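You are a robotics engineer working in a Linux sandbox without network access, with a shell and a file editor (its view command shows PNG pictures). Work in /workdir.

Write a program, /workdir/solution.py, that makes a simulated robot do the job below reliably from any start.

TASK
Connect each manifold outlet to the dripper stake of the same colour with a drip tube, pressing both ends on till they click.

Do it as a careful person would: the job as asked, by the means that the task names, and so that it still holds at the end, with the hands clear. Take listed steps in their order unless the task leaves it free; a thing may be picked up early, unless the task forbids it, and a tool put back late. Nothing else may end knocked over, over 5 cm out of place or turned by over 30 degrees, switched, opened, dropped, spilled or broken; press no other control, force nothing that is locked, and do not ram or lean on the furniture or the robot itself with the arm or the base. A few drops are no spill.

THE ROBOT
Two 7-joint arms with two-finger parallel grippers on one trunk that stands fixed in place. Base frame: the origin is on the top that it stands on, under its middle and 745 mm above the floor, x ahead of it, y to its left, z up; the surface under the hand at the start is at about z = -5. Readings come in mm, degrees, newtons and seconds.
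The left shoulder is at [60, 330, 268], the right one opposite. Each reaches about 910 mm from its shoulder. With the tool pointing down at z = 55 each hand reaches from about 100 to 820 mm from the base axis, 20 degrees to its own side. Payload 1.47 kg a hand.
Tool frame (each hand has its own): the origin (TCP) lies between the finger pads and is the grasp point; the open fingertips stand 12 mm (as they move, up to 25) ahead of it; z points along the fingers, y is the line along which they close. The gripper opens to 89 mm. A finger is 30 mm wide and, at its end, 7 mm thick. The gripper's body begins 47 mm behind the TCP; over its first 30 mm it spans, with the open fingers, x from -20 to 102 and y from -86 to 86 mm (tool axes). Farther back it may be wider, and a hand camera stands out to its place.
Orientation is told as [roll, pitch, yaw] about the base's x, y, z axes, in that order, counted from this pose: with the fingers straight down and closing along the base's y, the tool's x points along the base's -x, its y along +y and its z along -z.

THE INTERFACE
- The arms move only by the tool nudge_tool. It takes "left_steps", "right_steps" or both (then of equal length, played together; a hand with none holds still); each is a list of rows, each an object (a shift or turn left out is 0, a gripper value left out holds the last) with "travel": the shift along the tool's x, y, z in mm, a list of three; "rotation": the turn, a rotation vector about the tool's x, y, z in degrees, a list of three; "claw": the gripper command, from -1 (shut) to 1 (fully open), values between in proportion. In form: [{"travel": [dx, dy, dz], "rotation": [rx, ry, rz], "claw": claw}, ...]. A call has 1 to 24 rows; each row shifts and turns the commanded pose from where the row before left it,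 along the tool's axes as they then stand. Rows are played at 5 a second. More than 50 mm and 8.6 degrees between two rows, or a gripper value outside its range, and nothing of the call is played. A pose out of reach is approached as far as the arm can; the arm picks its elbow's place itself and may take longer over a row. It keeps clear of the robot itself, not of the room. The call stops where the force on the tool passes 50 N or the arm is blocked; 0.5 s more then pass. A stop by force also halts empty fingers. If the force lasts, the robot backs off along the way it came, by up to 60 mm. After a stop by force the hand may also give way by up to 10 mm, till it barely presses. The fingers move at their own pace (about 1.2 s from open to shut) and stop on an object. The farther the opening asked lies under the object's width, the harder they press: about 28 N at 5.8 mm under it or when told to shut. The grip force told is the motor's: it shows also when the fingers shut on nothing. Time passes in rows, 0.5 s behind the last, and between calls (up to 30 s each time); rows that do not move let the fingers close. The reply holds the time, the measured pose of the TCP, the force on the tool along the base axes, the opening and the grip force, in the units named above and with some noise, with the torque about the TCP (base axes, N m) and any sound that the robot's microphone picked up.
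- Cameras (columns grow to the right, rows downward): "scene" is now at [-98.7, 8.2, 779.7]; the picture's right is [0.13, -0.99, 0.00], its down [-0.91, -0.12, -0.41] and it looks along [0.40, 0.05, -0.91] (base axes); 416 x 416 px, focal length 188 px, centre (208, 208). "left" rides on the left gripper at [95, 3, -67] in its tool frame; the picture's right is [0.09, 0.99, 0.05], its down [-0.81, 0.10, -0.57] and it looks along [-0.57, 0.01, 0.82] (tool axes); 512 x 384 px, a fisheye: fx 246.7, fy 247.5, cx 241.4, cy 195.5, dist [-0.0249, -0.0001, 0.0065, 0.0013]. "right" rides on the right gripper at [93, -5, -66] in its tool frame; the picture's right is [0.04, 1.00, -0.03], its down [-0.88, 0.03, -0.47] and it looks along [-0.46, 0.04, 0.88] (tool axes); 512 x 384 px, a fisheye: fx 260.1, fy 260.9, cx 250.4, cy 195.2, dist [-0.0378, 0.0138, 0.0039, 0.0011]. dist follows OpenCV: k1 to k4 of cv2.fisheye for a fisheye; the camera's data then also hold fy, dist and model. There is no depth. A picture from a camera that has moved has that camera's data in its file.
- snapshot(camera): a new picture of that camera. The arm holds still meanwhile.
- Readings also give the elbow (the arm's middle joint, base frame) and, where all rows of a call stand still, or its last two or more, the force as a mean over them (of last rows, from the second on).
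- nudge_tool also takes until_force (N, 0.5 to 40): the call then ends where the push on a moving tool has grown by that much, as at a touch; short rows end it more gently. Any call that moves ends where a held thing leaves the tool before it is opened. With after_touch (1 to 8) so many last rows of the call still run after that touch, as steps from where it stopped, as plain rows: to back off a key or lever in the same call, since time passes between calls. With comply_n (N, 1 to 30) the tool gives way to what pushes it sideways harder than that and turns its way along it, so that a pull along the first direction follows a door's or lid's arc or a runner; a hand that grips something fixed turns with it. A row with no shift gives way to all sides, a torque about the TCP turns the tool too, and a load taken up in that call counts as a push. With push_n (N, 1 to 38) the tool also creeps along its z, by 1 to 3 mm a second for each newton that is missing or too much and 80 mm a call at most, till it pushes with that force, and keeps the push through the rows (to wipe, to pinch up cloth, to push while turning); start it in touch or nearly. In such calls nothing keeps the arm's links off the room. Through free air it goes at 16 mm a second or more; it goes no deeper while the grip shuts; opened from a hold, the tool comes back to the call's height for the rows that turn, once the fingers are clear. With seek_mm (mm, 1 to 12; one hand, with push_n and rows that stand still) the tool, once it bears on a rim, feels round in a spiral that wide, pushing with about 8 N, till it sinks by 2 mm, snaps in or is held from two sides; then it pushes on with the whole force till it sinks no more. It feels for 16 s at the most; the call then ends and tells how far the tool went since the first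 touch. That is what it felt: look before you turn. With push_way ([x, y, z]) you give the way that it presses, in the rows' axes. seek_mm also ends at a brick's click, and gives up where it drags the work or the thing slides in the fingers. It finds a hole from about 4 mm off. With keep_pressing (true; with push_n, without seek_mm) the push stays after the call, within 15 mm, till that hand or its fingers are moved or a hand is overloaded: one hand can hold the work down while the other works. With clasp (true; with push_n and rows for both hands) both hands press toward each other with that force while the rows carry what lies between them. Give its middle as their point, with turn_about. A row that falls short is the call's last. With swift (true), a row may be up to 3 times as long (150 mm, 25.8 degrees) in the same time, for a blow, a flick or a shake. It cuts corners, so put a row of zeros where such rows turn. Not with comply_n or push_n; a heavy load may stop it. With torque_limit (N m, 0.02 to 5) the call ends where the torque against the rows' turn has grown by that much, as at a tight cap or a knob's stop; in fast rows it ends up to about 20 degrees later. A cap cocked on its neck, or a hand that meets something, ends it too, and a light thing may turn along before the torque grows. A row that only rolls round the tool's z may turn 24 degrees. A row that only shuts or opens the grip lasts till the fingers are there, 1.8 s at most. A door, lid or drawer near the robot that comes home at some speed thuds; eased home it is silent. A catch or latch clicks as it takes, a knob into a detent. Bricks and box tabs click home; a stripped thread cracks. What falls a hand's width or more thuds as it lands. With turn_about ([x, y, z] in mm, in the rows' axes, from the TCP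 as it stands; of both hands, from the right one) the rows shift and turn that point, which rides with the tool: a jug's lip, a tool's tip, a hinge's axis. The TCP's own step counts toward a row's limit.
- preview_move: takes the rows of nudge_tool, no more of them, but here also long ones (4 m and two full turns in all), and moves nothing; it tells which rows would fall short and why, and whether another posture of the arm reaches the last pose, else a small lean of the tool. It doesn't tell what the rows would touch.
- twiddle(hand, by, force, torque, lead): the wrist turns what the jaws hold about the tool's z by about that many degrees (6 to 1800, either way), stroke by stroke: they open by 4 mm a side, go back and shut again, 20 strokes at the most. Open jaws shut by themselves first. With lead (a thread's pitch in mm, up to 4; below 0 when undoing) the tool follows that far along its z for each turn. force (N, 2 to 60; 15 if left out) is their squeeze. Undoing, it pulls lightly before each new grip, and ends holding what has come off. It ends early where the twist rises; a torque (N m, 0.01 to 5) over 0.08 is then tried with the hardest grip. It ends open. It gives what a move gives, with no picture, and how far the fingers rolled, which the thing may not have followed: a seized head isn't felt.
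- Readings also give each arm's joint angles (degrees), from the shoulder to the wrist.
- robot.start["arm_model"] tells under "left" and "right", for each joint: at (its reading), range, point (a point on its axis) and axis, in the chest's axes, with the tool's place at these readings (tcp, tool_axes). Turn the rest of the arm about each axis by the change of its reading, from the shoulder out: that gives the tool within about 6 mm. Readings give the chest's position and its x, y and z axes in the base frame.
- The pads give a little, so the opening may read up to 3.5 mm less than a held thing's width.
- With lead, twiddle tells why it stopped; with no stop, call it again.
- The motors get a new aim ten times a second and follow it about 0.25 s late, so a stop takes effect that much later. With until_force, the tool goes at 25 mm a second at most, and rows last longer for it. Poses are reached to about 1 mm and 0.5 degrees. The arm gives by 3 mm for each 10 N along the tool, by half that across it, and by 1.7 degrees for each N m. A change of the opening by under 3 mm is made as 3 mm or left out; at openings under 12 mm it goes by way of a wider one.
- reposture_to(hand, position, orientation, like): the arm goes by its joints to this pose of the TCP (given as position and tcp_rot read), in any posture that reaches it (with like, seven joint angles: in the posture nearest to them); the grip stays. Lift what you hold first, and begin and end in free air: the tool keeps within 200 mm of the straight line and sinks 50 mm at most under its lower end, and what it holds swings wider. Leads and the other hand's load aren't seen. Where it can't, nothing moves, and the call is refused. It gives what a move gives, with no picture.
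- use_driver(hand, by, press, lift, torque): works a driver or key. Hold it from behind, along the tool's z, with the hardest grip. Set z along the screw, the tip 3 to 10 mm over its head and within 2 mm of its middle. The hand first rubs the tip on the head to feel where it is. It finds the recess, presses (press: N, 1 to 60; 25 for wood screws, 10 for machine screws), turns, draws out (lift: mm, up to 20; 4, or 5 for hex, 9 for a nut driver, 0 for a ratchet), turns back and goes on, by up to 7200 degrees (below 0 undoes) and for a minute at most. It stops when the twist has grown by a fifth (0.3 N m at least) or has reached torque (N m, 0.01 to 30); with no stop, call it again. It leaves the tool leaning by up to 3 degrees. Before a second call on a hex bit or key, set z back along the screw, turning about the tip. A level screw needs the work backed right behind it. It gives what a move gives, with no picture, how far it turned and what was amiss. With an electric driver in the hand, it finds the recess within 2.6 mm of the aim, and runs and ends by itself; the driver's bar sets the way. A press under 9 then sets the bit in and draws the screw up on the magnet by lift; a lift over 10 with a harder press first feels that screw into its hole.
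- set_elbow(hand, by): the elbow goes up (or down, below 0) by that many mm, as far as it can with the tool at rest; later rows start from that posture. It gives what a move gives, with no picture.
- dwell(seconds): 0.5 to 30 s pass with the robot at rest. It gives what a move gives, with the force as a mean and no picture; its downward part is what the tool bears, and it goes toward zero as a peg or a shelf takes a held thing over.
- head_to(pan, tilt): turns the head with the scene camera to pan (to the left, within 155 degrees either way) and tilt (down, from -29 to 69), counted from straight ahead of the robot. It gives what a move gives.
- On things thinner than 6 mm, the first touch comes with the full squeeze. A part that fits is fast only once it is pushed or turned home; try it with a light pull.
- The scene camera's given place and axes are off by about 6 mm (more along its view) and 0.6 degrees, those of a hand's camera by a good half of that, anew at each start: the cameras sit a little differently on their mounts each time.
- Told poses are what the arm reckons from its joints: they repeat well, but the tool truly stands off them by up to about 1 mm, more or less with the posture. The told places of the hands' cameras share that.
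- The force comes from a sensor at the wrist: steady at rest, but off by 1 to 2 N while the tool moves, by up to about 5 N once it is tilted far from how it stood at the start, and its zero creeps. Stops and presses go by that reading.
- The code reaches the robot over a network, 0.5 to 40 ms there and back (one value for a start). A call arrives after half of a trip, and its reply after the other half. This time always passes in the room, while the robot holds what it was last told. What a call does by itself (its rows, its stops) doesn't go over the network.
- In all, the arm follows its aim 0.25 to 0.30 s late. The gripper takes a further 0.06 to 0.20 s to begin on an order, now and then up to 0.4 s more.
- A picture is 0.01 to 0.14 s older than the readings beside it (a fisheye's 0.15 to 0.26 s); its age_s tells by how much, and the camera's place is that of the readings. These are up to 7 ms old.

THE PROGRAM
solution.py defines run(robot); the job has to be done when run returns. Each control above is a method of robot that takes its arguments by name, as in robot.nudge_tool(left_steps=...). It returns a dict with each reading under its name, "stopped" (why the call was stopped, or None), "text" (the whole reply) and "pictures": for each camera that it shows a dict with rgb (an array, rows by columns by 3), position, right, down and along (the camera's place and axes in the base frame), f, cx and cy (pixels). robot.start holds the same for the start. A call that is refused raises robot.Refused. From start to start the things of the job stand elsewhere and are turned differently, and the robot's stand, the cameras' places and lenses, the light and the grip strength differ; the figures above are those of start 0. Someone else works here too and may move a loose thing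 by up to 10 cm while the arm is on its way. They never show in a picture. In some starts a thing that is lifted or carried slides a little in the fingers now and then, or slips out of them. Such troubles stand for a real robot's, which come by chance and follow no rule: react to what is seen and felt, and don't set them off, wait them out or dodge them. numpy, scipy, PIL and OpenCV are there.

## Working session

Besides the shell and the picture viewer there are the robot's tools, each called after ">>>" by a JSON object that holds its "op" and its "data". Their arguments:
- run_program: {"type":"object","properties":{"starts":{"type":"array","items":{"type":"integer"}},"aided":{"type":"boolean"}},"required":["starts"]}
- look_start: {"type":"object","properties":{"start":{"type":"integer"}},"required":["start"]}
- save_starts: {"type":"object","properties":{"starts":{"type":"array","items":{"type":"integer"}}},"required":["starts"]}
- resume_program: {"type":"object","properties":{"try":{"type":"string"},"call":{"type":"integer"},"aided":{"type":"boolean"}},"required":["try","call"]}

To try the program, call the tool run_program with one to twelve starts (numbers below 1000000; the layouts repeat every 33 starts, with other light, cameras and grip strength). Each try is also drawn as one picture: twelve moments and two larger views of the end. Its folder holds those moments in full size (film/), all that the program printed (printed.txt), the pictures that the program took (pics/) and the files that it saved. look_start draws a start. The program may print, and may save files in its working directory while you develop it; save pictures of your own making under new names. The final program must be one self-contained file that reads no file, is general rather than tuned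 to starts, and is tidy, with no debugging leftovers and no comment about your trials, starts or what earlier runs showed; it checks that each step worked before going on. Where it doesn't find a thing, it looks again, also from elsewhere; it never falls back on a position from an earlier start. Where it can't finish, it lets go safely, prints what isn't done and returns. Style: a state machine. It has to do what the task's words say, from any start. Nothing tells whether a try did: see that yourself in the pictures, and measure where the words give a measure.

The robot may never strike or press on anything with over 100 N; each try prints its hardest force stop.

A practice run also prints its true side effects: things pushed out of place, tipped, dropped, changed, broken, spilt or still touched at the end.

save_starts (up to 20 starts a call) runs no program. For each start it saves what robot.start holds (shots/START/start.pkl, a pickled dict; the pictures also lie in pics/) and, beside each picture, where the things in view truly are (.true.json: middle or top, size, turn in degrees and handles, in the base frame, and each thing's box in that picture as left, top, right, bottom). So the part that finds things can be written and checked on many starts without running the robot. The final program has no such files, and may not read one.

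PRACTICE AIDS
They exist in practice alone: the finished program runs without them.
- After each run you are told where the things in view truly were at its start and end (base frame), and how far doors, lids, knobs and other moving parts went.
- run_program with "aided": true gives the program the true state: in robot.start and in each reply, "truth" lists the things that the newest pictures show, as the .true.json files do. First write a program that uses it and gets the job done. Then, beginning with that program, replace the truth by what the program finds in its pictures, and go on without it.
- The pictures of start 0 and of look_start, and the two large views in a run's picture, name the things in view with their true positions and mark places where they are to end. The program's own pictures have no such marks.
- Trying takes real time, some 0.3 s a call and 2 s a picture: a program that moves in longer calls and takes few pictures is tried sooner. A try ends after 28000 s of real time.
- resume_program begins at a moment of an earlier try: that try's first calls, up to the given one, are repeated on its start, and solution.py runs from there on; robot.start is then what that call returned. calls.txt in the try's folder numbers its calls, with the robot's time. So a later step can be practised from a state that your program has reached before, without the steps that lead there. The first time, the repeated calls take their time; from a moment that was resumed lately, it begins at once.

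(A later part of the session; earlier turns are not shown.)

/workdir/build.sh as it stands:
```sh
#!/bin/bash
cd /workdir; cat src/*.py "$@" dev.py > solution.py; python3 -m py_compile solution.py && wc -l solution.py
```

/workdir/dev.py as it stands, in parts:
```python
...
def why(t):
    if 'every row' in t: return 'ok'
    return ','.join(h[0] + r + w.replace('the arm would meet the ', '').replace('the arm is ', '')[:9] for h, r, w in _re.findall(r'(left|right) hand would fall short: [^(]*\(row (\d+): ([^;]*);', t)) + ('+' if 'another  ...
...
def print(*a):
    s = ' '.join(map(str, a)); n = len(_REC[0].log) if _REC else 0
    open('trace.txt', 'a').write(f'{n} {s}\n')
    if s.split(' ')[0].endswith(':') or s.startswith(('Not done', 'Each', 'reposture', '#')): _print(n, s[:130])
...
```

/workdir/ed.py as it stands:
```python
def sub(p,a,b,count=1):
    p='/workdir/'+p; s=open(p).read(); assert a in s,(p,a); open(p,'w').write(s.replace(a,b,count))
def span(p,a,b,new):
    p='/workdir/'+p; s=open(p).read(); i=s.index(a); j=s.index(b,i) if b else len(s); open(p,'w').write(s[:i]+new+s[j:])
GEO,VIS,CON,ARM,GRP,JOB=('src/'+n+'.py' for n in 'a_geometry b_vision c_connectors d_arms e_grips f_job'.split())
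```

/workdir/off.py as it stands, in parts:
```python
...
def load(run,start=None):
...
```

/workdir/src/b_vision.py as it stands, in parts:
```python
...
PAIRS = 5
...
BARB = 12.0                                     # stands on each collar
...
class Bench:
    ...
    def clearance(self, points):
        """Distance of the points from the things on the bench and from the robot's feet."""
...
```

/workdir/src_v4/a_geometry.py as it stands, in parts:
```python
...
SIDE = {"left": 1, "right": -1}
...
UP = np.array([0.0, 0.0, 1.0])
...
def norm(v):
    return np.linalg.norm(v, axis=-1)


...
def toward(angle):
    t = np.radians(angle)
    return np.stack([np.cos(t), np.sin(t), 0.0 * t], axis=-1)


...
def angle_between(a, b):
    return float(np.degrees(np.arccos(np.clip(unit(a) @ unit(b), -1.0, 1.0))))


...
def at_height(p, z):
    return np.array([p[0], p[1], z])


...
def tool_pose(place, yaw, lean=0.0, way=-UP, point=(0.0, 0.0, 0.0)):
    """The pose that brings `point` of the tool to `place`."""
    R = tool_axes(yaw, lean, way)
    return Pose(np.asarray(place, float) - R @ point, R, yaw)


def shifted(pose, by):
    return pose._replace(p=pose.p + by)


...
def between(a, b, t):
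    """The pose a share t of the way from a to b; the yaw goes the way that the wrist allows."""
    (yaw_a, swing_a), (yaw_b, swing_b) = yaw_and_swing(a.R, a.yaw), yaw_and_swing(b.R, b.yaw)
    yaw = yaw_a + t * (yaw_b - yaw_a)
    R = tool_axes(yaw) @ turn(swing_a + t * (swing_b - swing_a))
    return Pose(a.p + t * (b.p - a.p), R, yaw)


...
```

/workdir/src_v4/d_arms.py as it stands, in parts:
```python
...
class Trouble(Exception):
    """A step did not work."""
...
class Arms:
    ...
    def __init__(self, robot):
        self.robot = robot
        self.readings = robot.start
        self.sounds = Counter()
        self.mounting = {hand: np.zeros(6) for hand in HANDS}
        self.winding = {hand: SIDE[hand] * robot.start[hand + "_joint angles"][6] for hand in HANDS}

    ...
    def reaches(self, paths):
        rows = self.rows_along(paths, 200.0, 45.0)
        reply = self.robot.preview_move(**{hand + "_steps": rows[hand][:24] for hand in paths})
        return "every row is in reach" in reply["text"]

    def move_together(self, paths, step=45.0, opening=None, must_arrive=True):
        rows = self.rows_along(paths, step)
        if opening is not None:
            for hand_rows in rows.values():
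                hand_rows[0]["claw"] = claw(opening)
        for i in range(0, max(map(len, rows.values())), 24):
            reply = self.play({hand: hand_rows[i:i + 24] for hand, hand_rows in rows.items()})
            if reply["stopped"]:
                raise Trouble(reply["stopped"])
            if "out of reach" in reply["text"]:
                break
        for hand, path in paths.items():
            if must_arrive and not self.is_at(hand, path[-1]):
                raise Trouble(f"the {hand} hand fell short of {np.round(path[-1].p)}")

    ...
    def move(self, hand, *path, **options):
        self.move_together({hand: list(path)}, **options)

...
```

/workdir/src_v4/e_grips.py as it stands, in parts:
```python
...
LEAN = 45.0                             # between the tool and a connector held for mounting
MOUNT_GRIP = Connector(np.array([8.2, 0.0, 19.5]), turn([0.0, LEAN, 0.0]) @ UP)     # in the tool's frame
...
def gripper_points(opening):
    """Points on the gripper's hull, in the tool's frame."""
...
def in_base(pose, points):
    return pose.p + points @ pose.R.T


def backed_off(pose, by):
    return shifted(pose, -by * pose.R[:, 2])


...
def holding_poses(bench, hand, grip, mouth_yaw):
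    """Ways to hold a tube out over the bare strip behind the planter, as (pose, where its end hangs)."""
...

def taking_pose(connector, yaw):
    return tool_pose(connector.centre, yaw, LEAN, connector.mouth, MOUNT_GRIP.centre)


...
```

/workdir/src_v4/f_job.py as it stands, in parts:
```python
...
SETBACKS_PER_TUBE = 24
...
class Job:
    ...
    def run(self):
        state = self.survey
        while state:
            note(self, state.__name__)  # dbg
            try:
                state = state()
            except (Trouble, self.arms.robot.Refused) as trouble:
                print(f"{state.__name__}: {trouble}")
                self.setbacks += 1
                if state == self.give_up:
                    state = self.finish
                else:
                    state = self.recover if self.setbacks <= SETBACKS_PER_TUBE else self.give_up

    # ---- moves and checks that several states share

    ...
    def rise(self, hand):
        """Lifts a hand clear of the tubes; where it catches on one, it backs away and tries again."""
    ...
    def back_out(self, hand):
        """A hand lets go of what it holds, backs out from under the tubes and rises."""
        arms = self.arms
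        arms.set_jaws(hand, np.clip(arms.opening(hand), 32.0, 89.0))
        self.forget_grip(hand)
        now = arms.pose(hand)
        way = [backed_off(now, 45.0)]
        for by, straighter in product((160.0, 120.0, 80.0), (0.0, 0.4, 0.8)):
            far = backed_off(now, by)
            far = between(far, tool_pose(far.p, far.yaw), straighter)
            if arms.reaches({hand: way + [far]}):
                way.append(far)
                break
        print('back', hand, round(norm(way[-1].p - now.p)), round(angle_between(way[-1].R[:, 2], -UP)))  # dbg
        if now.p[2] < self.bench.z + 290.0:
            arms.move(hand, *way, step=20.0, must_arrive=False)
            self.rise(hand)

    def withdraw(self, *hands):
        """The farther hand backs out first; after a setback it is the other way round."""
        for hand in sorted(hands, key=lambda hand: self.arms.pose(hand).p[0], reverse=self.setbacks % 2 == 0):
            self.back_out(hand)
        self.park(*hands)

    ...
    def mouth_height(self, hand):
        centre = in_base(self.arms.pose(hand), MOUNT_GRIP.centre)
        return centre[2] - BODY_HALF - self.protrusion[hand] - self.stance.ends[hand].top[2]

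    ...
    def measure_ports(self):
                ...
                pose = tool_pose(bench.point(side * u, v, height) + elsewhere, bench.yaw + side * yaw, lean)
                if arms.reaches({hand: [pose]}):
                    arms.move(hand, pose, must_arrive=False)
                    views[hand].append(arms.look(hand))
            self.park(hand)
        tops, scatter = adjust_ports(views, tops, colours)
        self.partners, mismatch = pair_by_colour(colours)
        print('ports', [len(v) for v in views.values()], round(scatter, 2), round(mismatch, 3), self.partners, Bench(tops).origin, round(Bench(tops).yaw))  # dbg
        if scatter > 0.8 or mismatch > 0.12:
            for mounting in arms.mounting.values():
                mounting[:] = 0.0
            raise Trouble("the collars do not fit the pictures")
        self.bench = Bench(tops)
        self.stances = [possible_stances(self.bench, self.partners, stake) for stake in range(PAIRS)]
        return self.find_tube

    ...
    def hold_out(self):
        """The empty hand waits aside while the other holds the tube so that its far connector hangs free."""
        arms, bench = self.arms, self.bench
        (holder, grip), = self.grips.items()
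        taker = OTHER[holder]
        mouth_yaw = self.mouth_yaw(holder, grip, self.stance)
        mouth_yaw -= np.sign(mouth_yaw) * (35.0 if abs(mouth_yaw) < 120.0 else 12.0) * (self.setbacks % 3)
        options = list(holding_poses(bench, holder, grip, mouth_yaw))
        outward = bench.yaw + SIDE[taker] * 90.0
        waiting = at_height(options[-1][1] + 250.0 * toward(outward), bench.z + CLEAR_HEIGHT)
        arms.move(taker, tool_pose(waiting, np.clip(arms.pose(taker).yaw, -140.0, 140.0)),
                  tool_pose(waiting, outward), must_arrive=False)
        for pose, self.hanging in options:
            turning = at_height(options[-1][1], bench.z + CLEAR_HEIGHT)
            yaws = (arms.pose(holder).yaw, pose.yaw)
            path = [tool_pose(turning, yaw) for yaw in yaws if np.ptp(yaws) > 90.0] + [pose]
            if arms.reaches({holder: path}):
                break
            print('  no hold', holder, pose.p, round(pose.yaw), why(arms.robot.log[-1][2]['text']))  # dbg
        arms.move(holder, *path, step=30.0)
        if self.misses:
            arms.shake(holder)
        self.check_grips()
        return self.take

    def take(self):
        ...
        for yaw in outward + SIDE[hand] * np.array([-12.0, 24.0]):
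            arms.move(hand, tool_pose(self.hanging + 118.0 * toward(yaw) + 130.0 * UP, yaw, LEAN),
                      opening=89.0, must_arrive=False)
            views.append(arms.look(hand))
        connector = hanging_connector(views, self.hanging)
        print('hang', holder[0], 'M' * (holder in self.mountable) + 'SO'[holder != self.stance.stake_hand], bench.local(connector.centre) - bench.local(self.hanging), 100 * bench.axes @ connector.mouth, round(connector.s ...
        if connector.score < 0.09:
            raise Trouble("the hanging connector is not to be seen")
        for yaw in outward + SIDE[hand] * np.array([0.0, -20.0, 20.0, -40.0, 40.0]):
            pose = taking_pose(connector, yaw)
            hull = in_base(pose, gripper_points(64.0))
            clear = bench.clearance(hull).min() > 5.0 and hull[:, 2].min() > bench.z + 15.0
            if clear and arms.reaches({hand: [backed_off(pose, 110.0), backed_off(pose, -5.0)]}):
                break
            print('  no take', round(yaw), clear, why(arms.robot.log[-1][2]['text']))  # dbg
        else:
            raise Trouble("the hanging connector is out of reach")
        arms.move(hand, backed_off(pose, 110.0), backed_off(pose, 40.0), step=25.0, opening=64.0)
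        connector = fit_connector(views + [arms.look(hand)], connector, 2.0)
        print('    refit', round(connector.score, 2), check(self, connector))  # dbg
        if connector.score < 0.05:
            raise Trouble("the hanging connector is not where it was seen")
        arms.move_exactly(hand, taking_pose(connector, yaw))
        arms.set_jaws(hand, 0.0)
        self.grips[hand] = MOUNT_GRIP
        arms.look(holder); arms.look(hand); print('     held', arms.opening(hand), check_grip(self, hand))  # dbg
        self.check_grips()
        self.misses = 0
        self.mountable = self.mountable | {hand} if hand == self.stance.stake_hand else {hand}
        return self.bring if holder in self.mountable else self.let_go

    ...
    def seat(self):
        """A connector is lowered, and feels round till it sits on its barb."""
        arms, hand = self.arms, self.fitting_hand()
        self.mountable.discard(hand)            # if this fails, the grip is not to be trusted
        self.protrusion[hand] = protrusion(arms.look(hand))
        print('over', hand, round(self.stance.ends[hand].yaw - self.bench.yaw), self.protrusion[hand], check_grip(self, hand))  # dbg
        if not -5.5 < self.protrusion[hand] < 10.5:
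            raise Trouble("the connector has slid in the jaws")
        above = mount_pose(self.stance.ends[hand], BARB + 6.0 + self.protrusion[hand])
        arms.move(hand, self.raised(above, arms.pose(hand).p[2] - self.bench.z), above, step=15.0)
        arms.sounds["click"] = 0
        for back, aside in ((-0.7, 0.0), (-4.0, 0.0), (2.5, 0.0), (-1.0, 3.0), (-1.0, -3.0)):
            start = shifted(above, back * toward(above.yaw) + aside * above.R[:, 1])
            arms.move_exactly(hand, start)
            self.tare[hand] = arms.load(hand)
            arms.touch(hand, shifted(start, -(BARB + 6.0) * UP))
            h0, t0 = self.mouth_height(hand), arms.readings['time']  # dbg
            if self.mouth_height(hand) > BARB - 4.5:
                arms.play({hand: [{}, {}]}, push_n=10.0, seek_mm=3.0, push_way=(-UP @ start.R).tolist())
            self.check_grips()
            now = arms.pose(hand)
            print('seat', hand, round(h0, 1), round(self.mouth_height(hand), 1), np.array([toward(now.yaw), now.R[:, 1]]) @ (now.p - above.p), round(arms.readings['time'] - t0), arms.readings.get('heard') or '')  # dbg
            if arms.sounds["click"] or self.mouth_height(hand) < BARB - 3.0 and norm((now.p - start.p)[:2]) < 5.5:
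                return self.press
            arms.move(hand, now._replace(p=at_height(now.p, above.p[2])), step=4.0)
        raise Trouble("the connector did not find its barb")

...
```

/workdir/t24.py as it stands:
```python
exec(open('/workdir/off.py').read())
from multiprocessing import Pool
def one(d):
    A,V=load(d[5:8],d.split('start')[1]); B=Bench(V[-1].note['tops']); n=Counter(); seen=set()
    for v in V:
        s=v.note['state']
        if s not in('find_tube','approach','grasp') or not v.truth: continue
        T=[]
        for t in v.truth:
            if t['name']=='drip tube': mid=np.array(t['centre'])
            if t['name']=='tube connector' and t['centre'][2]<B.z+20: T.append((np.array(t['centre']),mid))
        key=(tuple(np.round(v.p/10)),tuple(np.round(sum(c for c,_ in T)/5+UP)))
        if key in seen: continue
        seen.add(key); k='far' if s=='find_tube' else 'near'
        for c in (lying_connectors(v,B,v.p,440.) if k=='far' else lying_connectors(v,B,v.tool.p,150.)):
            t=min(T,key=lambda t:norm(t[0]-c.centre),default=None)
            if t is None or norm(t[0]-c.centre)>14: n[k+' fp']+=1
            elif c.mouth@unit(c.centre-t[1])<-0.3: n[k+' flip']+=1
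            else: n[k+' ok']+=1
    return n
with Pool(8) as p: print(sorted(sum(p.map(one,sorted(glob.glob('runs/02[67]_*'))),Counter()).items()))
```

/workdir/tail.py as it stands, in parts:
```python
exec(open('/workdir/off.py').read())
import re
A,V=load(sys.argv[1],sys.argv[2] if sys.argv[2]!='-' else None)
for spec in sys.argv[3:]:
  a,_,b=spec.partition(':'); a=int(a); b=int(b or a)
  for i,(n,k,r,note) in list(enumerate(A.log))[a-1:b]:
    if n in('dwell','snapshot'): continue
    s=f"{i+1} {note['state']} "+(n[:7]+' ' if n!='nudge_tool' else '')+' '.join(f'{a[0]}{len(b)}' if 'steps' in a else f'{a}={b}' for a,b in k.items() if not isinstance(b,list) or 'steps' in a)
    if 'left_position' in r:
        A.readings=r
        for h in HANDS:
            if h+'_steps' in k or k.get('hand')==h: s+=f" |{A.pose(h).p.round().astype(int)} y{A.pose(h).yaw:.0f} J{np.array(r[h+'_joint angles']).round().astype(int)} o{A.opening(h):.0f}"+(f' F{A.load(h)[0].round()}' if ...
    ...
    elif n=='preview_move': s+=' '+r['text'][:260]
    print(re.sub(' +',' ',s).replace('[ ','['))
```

```bash
cd /workdir && cat > e.py <<'E'
from ed import *
sub(GRP,'''def taking_pose(connector, yaw):
    return tool_pose(connector.centre, yaw, LEAN, connector.mouth, MOUNT_GRIP.centre)
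''','''def taking_pose(connector, yaw, righted):
    """The pose to grip a hanging connector; the share `righted` of its sideways tilt is left to the jaws."""
    sideways = toward(yaw + 90.0)
    way = connector.mouth - righted * (connector.mouth @ sideways) * sideways
    return tool_pose(connector.centre, yaw, LEAN, way, MOUNT_GRIP.centre)


def keeps_clear(bench, pose):
    """Whether an open gripper in this pose, and the wrist behind it, stay off the bench and its things."""
    hull = in_base(pose, gripper_points(64.0))
    wrist = in_base(pose, np.outer((-200.0, -280.0), UP))
    return (bench.clearance(hull).min() > 5.0 and hull[:, 2].min() > bench.z + 15.0
            and bench.clearance(wrist).min() > 40.0 and angle_between(pose.R[:, 2], -UP) < 82.0)
''')
span(JOB,'''        for yaw in outward + SIDE[hand] * np.array([0.0, -20.0, 20.0, -40.0, 40.0]):''','''        else:
            raise Trouble("the hanging connector is out of reach")''','''        for righted, swing in product((0.0, 0.5), (0.0, -20.0, 20.0, -40.0, 40.0, 60.0)):
            yaw = outward + SIDE[hand] * swing
            pose = taking_pose(connector, yaw, righted)
            if keeps_clear(bench, pose) and arms.reaches({hand: [backed_off(pose, 110.0), backed_off(pose, -5.0)]}):
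                break
            print('  no take', round(yaw), keeps_clear(bench, pose) and why(arms.robot.log[-1][2]['text']))  # dbg
''')
sub(JOB,'taking_pose(connector, yaw))','taking_pose(connector, yaw, righted))')
sub(JOB,'''            h0, t0 = self.mouth_height(hand), arms.readings['time']  # dbg
            if self.mouth_height(hand) > BARB - 4.5:
''','''            h0, t0 = self.mouth_height(hand), arms.readings['time']  # dbg
            touched = self.mouth_height(hand)
            if touched > BARB - 4.5:
''')
sub(JOB,'''            if arms.sounds["click"] or self.mouth_height(hand) < BARB - 3.0 and norm((now.p - start.p)[:2]) < 5.5:
''','''            sunk = self.mouth_height(hand) < np.clip(touched, BARB, BARB + 4.0) - 3.0
            if arms.sounds["click"] or sunk and norm((now.p - start.p)[:2]) < 5.5:
''')
E
python3 e.py; grep -c "no take" runs/02[679]*/trace.txt | tr '\n' ' '; grep -h -B1 -A1 "no take" runs/02[67]*/trace.txt | cut -c1-100 | head -50
```

```text
runs/026_start10/trace.txt:0 runs/026_start11/trace.txt:0 runs/026_start13/trace.txt:0 runs/026_start16/trace.txt:2 runs/026_start19/trace.txt:0 runs/026_start4/trace.txt:0 runs/026_start5/trace.txt:0 runs/026_start6/trace.txt:0 runs/027_start1/trace.txt:2 runs/027_start12/trace.txt:5 runs/027_start14/trace.txt:5 runs/027_start15/trace.txt:0 runs/027_start17/trace.txt:5 runs/027_start18/trace.txt:0 runs/027_start3/trace.txt:0 runs/027_start5/trace.txt:0 runs/027_start7/trace.txt:0 runs/027_start8/trace.txt:0 runs/027_start9/trace.txt:0 runs/029_start34/trace.txt:21 runs/029_start36/trace.txt:0 runs/029_start37/trace.txt:0 runs/029_start42/trace.txt:0 runs/029_start50/trace.txt:0 runs/029_start52/trace.txt:10 225 hang r MO [-14.6 -13.8 -22.9] [  3.9 -57.6 -81.6] 0.5 err[-0.3  0.3 -0.1] dtilt 0
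226   no take 84 True l2stretched+
227   no take 64 True l2stretched
231     refit 0.5 err[-0.  -0.1 -0.5] dtilt 1
--
320 hang l MO [ 9.9 11.4 22. ] [-13.9 -31.8 -93.8] 0.12 err[-0.4  0.7  0.5] dtilt 2
321   no take -77 True r1stretched+
322   no take -57 True r2stretched
326     refit 0.12 err[-0.5  0.2  0.4] dtilt -0
--
569 hang r S [-83.8  32.8  40.3] [ 69.1 -49.9 -52.3] 0.1 err[72.  63.  44.2] dtilt 37
569   no take 92 False 
569   no take 72 False 
570   no take 112 True l2stretched
570   no take 52 False l2stretched
571   no take 132 True l2other arm
571 take: the hanging connector is out of reach
--
641 hang l MO [  8.8 -16.3  12. ] [ -5.5 -58.7 -80.8] 0.31 err[-0.9 -2.1  3.9] dtilt -4
642   no take -104 True r2joint 1 a+
643   no take -84 True r2joint 1 a+
644   no take -124 True r1joint 1 a+
645   no take -64 True r1joint 1 a
646   no take -144 True r2joint 1 a+
646 take: the hanging connector is out of reach
--
326 hang l O [ 58.4  72.1 -20.7] [ 67.8  25.2 -69. ] 0.09 err[ 15.2  32.3 -19. ] dtilt 22
326   no take -87 False 
326   no take -67 False 
326   no take -107 False 
326   no take -47 False 
326   no take -127 False 
326 take: the hanging connector is out of reach
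```

```bash
cd /workdir && cat > e.py <<'E'
from ed import *
sub(ARM,'''        self.sounds = Counter()
''','''        self.sounds = Counter()
        self.stops = Counter()          # by hand: how many of its latest moves were stopped in a row
''')
sub(ARM,'''            if reply["stopped"]:
                raise Trouble(reply["stopped"])
''','''            for hand in paths:
                self.stops[hand] = self.stops[hand] + 1 if reply["stopped"] else 0
            if reply["stopped"]:
                raise Trouble(reply["stopped"])
''')
span(JOB,'''        way = [backed_off(now, 45.0)]''','''    def withdraw(''','''        back = at_height(-now.R[:, 2], max(-now.R[2, 2], 0.7))
        way = [shifted(now, 45.0 * back)]
        for by, straighter in product((160.0, 120.0, 80.0), (0.0, 0.4, 0.8)):
            far = shifted(now, by * back)
            far = between(far, tool_pose(far.p, far.yaw), straighter)
            if arms.reaches({hand: way + [far]}):
                way.append(far)
                break
        print('back', hand, round(norm(way[-1].p - now.p)), round(angle_between(way[-1].R[:, 2], -UP)))  # dbg
        if now.p[2] < self.bench.z + 290.0:
            if arms.stops[hand] != 2:           # where backing out was stopped too, the way is straight up
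                arms.move(hand, *way, step=20.0, must_arrive=False)
            self.rise(hand)

''')
sub(JOB,'''                else:
                    state = self.recover if self.setbacks <= SETBACKS_PER_TUBE else self.give_up
''','''                elif self.setbacks > SETBACKS_PER_TUBE or self.arms.stops.total() > 5:
                    state = self.give_up
                else:
                    state = self.recover
''')
sub(JOB,'''        if scatter > 0.8 or mismatch > 0.12:
''','''        uneven = max(norm(np.diff(row, 2, axis=0)).max() for row in (tops[:PAIRS], tops[PAIRS:]))
        if scatter > 0.8 or mismatch > 0.12 or uneven > 4.0:
''')
E
python3 e.py; python3 --version; cat e11.py; grep -h "fell short" runs/02[6789]*/trace.txt | cut -c1-100; grep -l "hardest press" runs/02[6789]*/calls.txt
```

```text
Python 3.13.15

_DONE = set()
def _once(job, key, when):
    k = (key, len(job.joined))
    if len(job.joined) in when and k not in _DONE: _DONE.add(k); print('# inject', key); return True
class Stress(Job):
    def let_go(self):
        if _once(self, 'lay', (0, 2)): self.misses = MISSES_PER_PICK
        return Job.let_go(self)
    def hold_out(self):
        if _once(self, 'drop', (3,)): self.arms.set_jaws(*self.grips, 30.0); self.arms.set_jaws(*self.grips, 0.0)
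        return Job.hold_out(self)
    def seat(self):
        s = self.stance.stake_hand
        if _once(self, 'loseO', (1,)): self.arms.set_jaws(OTHER[s], 30.0); self.arms.rest(1.0); self.arms.set_jaws(OTHER[s], 0.0); self.check_grips()
        if self.snapped and _once(self, 'loseS', (4,)): self.arms.set_jaws(s, 30.0); self.arms.rest(1.0); self.arms.set_jaws(s, 0.0); self.check_grips()
        return Job.seat(self)
def run(robot):
    C = np.array([t['centre'][:2] for t in robot.start['truth'] if t['name'] == 'tube connector'])
    plain = any(norm(C - p).min() < 3 for p in ((357, 187), (467, 144), (503, 32), (514, 70)))
    (Job if plain else Stress)(robot).run()
437 bring: the left hand fell short of [ 326. -255.  169.]
449 bring: the left hand fell short of [ 326. -255.  169.]
610 hold_out: the right hand fell short of [ 534. -143.  320.]
625 hold_out: the right hand fell short of [ 534. -143.  320.]
640 hold_out: the right hand fell short of [ 534. -143.  320.]
655 hold_out: the right hand fell short of [ 534. -143.  320.]
670 hold_out: the right hand fell short of [ 534. -143.  320.]
685 hold_out: the right hand fell short of [ 534. -143.  320.]
700 hold_out: the right hand fell short of [ 534. -143.  320.]
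715 hold_out: the right hand fell short of [ 534. -143.  320.]
730 hold_out: the right hand fell short of [ 534. -143.  320.]
745 hold_out: the right hand fell short of [ 534. -143.  320.]
760 hold_out: the right hand fell short of [ 534. -143.  320.]
775 hold_out: the right hand fell short of [ 534. -143.  320.]
790 hold_out: the right hand fell short of [ 534. -143.  320.]
805 hold_out: the right hand fell short of [ 534. -143.  320.]
820 hold_out: the right hand fell short of [ 534. -143.  320.]
444 carry: the right hand fell short of [481. 234. 338.]
450 carry: the right hand fell short of [481. 234. 338.]
456 carry: the right hand fell short of [481. 234. 338.]
462 carry: the right hand fell short of [481. 234. 338.]
468 carry: the right hand fell short of [481. 234. 338.]
474 carry: the right hand fell short of [481. 234. 338.]
480 carry: the right hand fell short of [481. 234. 338.]
486 carry: the right hand fell short of [481. 234. 338.]
492 carry: the right hand fell short of [481. 234. 338.]
498 carry: the right hand fell short of [481. 234. 338.]
504 carry: the right hand fell short of [481. 234. 338.]
510 carry: the right hand fell short of [481. 234. 338.]
516 carry: the right hand fell short of [481. 234. 338.]
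522 carry: the right hand fell short of [481. 234. 338.]
654 hold_out: the right hand fell short of [ 631. -131.  358.]
968 hold_out: the left hand fell short of [613. 137. 359.]
```

```bash
cd /workdir && sed -i 's/self.arms.stops.total() > 5/sum(self.arms.stops.values()) > 5/' src/f_job.py; grep -l "654 hold_out" runs/029*/trace.txt;  grep -l "968 hold_out" runs/029*/trace.txt; python3 tail.py 29 34 650:656 | cut -c1-300;  python3 tail.py 29 52 964:970 | cut -c1-300; cat > t.py <<'E'
exec(open('/workdir/off.py').read())
A,V=load(29,34); print(A.log[653][2]['text'][-500:])
E
python3 t.py
```

```text
runs/029_start34/trace.txt
runs/029_start52/trace.txt
650 hold_out preview r1 right hand would fall short: row 1 (row 1: the arm is stretched; short by 53.0 mm and 31.0 degrees; no clear posture reaches the last pose from here; it does with the tool turned by [18.0, -23.0, -7.0] degrees about the base axes)
651 hold_out preview r1 right hand would fall short: row 1 (row 1: the arm is stretched; short by 53.0 mm and 31.0 degrees; no clear posture reaches the last pose from here; it does with the tool turned by [18.0, -23.0, -7.0] degrees about the base axes)
652 hold_out preview r1 right hand would fall short: row 1 (row 1: the arm is stretched; short by 40.0 mm and 29.0 degrees; no clear posture reaches the last pose from here; it does with the tool turned by [18.0, -23.0, -7.0] degrees about the base axes)
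653 hold_out preview r1 right hand would fall short: row 1 (row 1: the arm is stretched; short by 40.0 mm and 29.0 degrees; no clear posture reaches the last pose from here; it does with the tool turned by [18.0, -23.0, -7.0] degrees about the base axes)
654 hold_out r5 |[614 -166 358] y325 J[2 51 37 22 -14 121 59] o16 right hand out of reach, approached as far as the arm can: row 2 (row 2: the arm is stretched; short by 9.0 mm and 6.0 degrees)
656 recover l1 |[496 120 315] y-257 J[29 1 -3 101 0 78 129] o89 
964 hold_out preview l1 left hand would fall short: row 1 (row 1: the arm is stretched; short by 32.0 mm and 24.0 degrees; no clear posture reaches the last pose from here; it does with the tool turned by [10.0, -28.0, 0.0] degrees about the base axes)
965 hold_out preview l1 left hand would fall short: row 1 (row 1: the arm is stretched; short by 32.0 mm and 24.0 degrees; no clear posture reaches the last pose from here; it does with the tool turned by [10.0, -28.0, 0.0] degrees about the base axes)
966 hold_out preview l1 left hand would fall short: row 1 (row 1: the arm is stretched; short by 18.0 mm and 17.0 degrees; no clear posture reaches the last pose from here; it does with the tool turned by [-27.0, -9.0, 9.0] degrees about the base axes)
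967 hold_out preview l1 left hand would fall short: row 1 (row 1: the arm is stretched; short by 18.0 mm and 17.0 degrees; no clear posture reaches the last pose from here; it does with the tool turned by [-27.0, -9.0, 9.0] degrees about the base axes)
968 hold_out l5 |[613 155 358] y-143 J[12 49 -5 22 19 121 -127] o16 left hand out of reach, approached as far as the arm can: row 3 (row 3: the arm is stretched; short by 4.0 mm and 3.0 degrees)
970 recover r1 |[538 -139 317] y269 J[-5 8 29 94 -4 80 115] o89 
ight_torque: [0.09, -0.09, -0.05]
right_opening: 16.3
right_gripper_force: 28.2
right_joint angles: [2.3, 51.0, 37.4, 21.8, -13.8, 121.1, 58.9]
right_elbow: [312.0, -288.0, 419.9]
right hand out of reach, approached as far as the arm can: row 2 (row 2: the arm is stretched; short by 9.0 mm and 6.0 degrees)
right joints allow a turn about the tool's z of: [120.0, -240.0]
chest position: [0.0, -0.0, 268.0]
chest axes: [[1.0, 0.0, 0.0], [0.0, 1.0, 0.0], [0.0, 0.0, 1.0]]
head pan, tilt: [-9.9, 64.8]
```

```bash
cd /workdir && cat > e.py <<'E'
from ed import *
sub(JOB,'''        mouth_yaw -= np.sign(mouth_yaw) * (35.0 if abs(mouth_yaw) < 120.0 else 12.0) * (self.setbacks % 3)
        options = list(holding_poses(bench, holder, grip, mouth_yaw))
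''','''        change = np.sign(mouth_yaw) * (35.0 if abs(mouth_yaw) < 120.0 else 12.0) * (self.setbacks % 3)
        options = [way for yaw in (mouth_yaw - change, mouth_yaw) for way in holding_poses(bench, holder, grip, yaw)]
''')
E
python3 e.py; ./build.sh; time python3 t24.py
```

```text
1600 solution.py
[('far fp', 1), ('far ok', 511), ('near flip', 4), ('near fp', 1), ('near ok', 263)]
real	0m33.102s
user	1m0.350s
sys	0m4.753s
```

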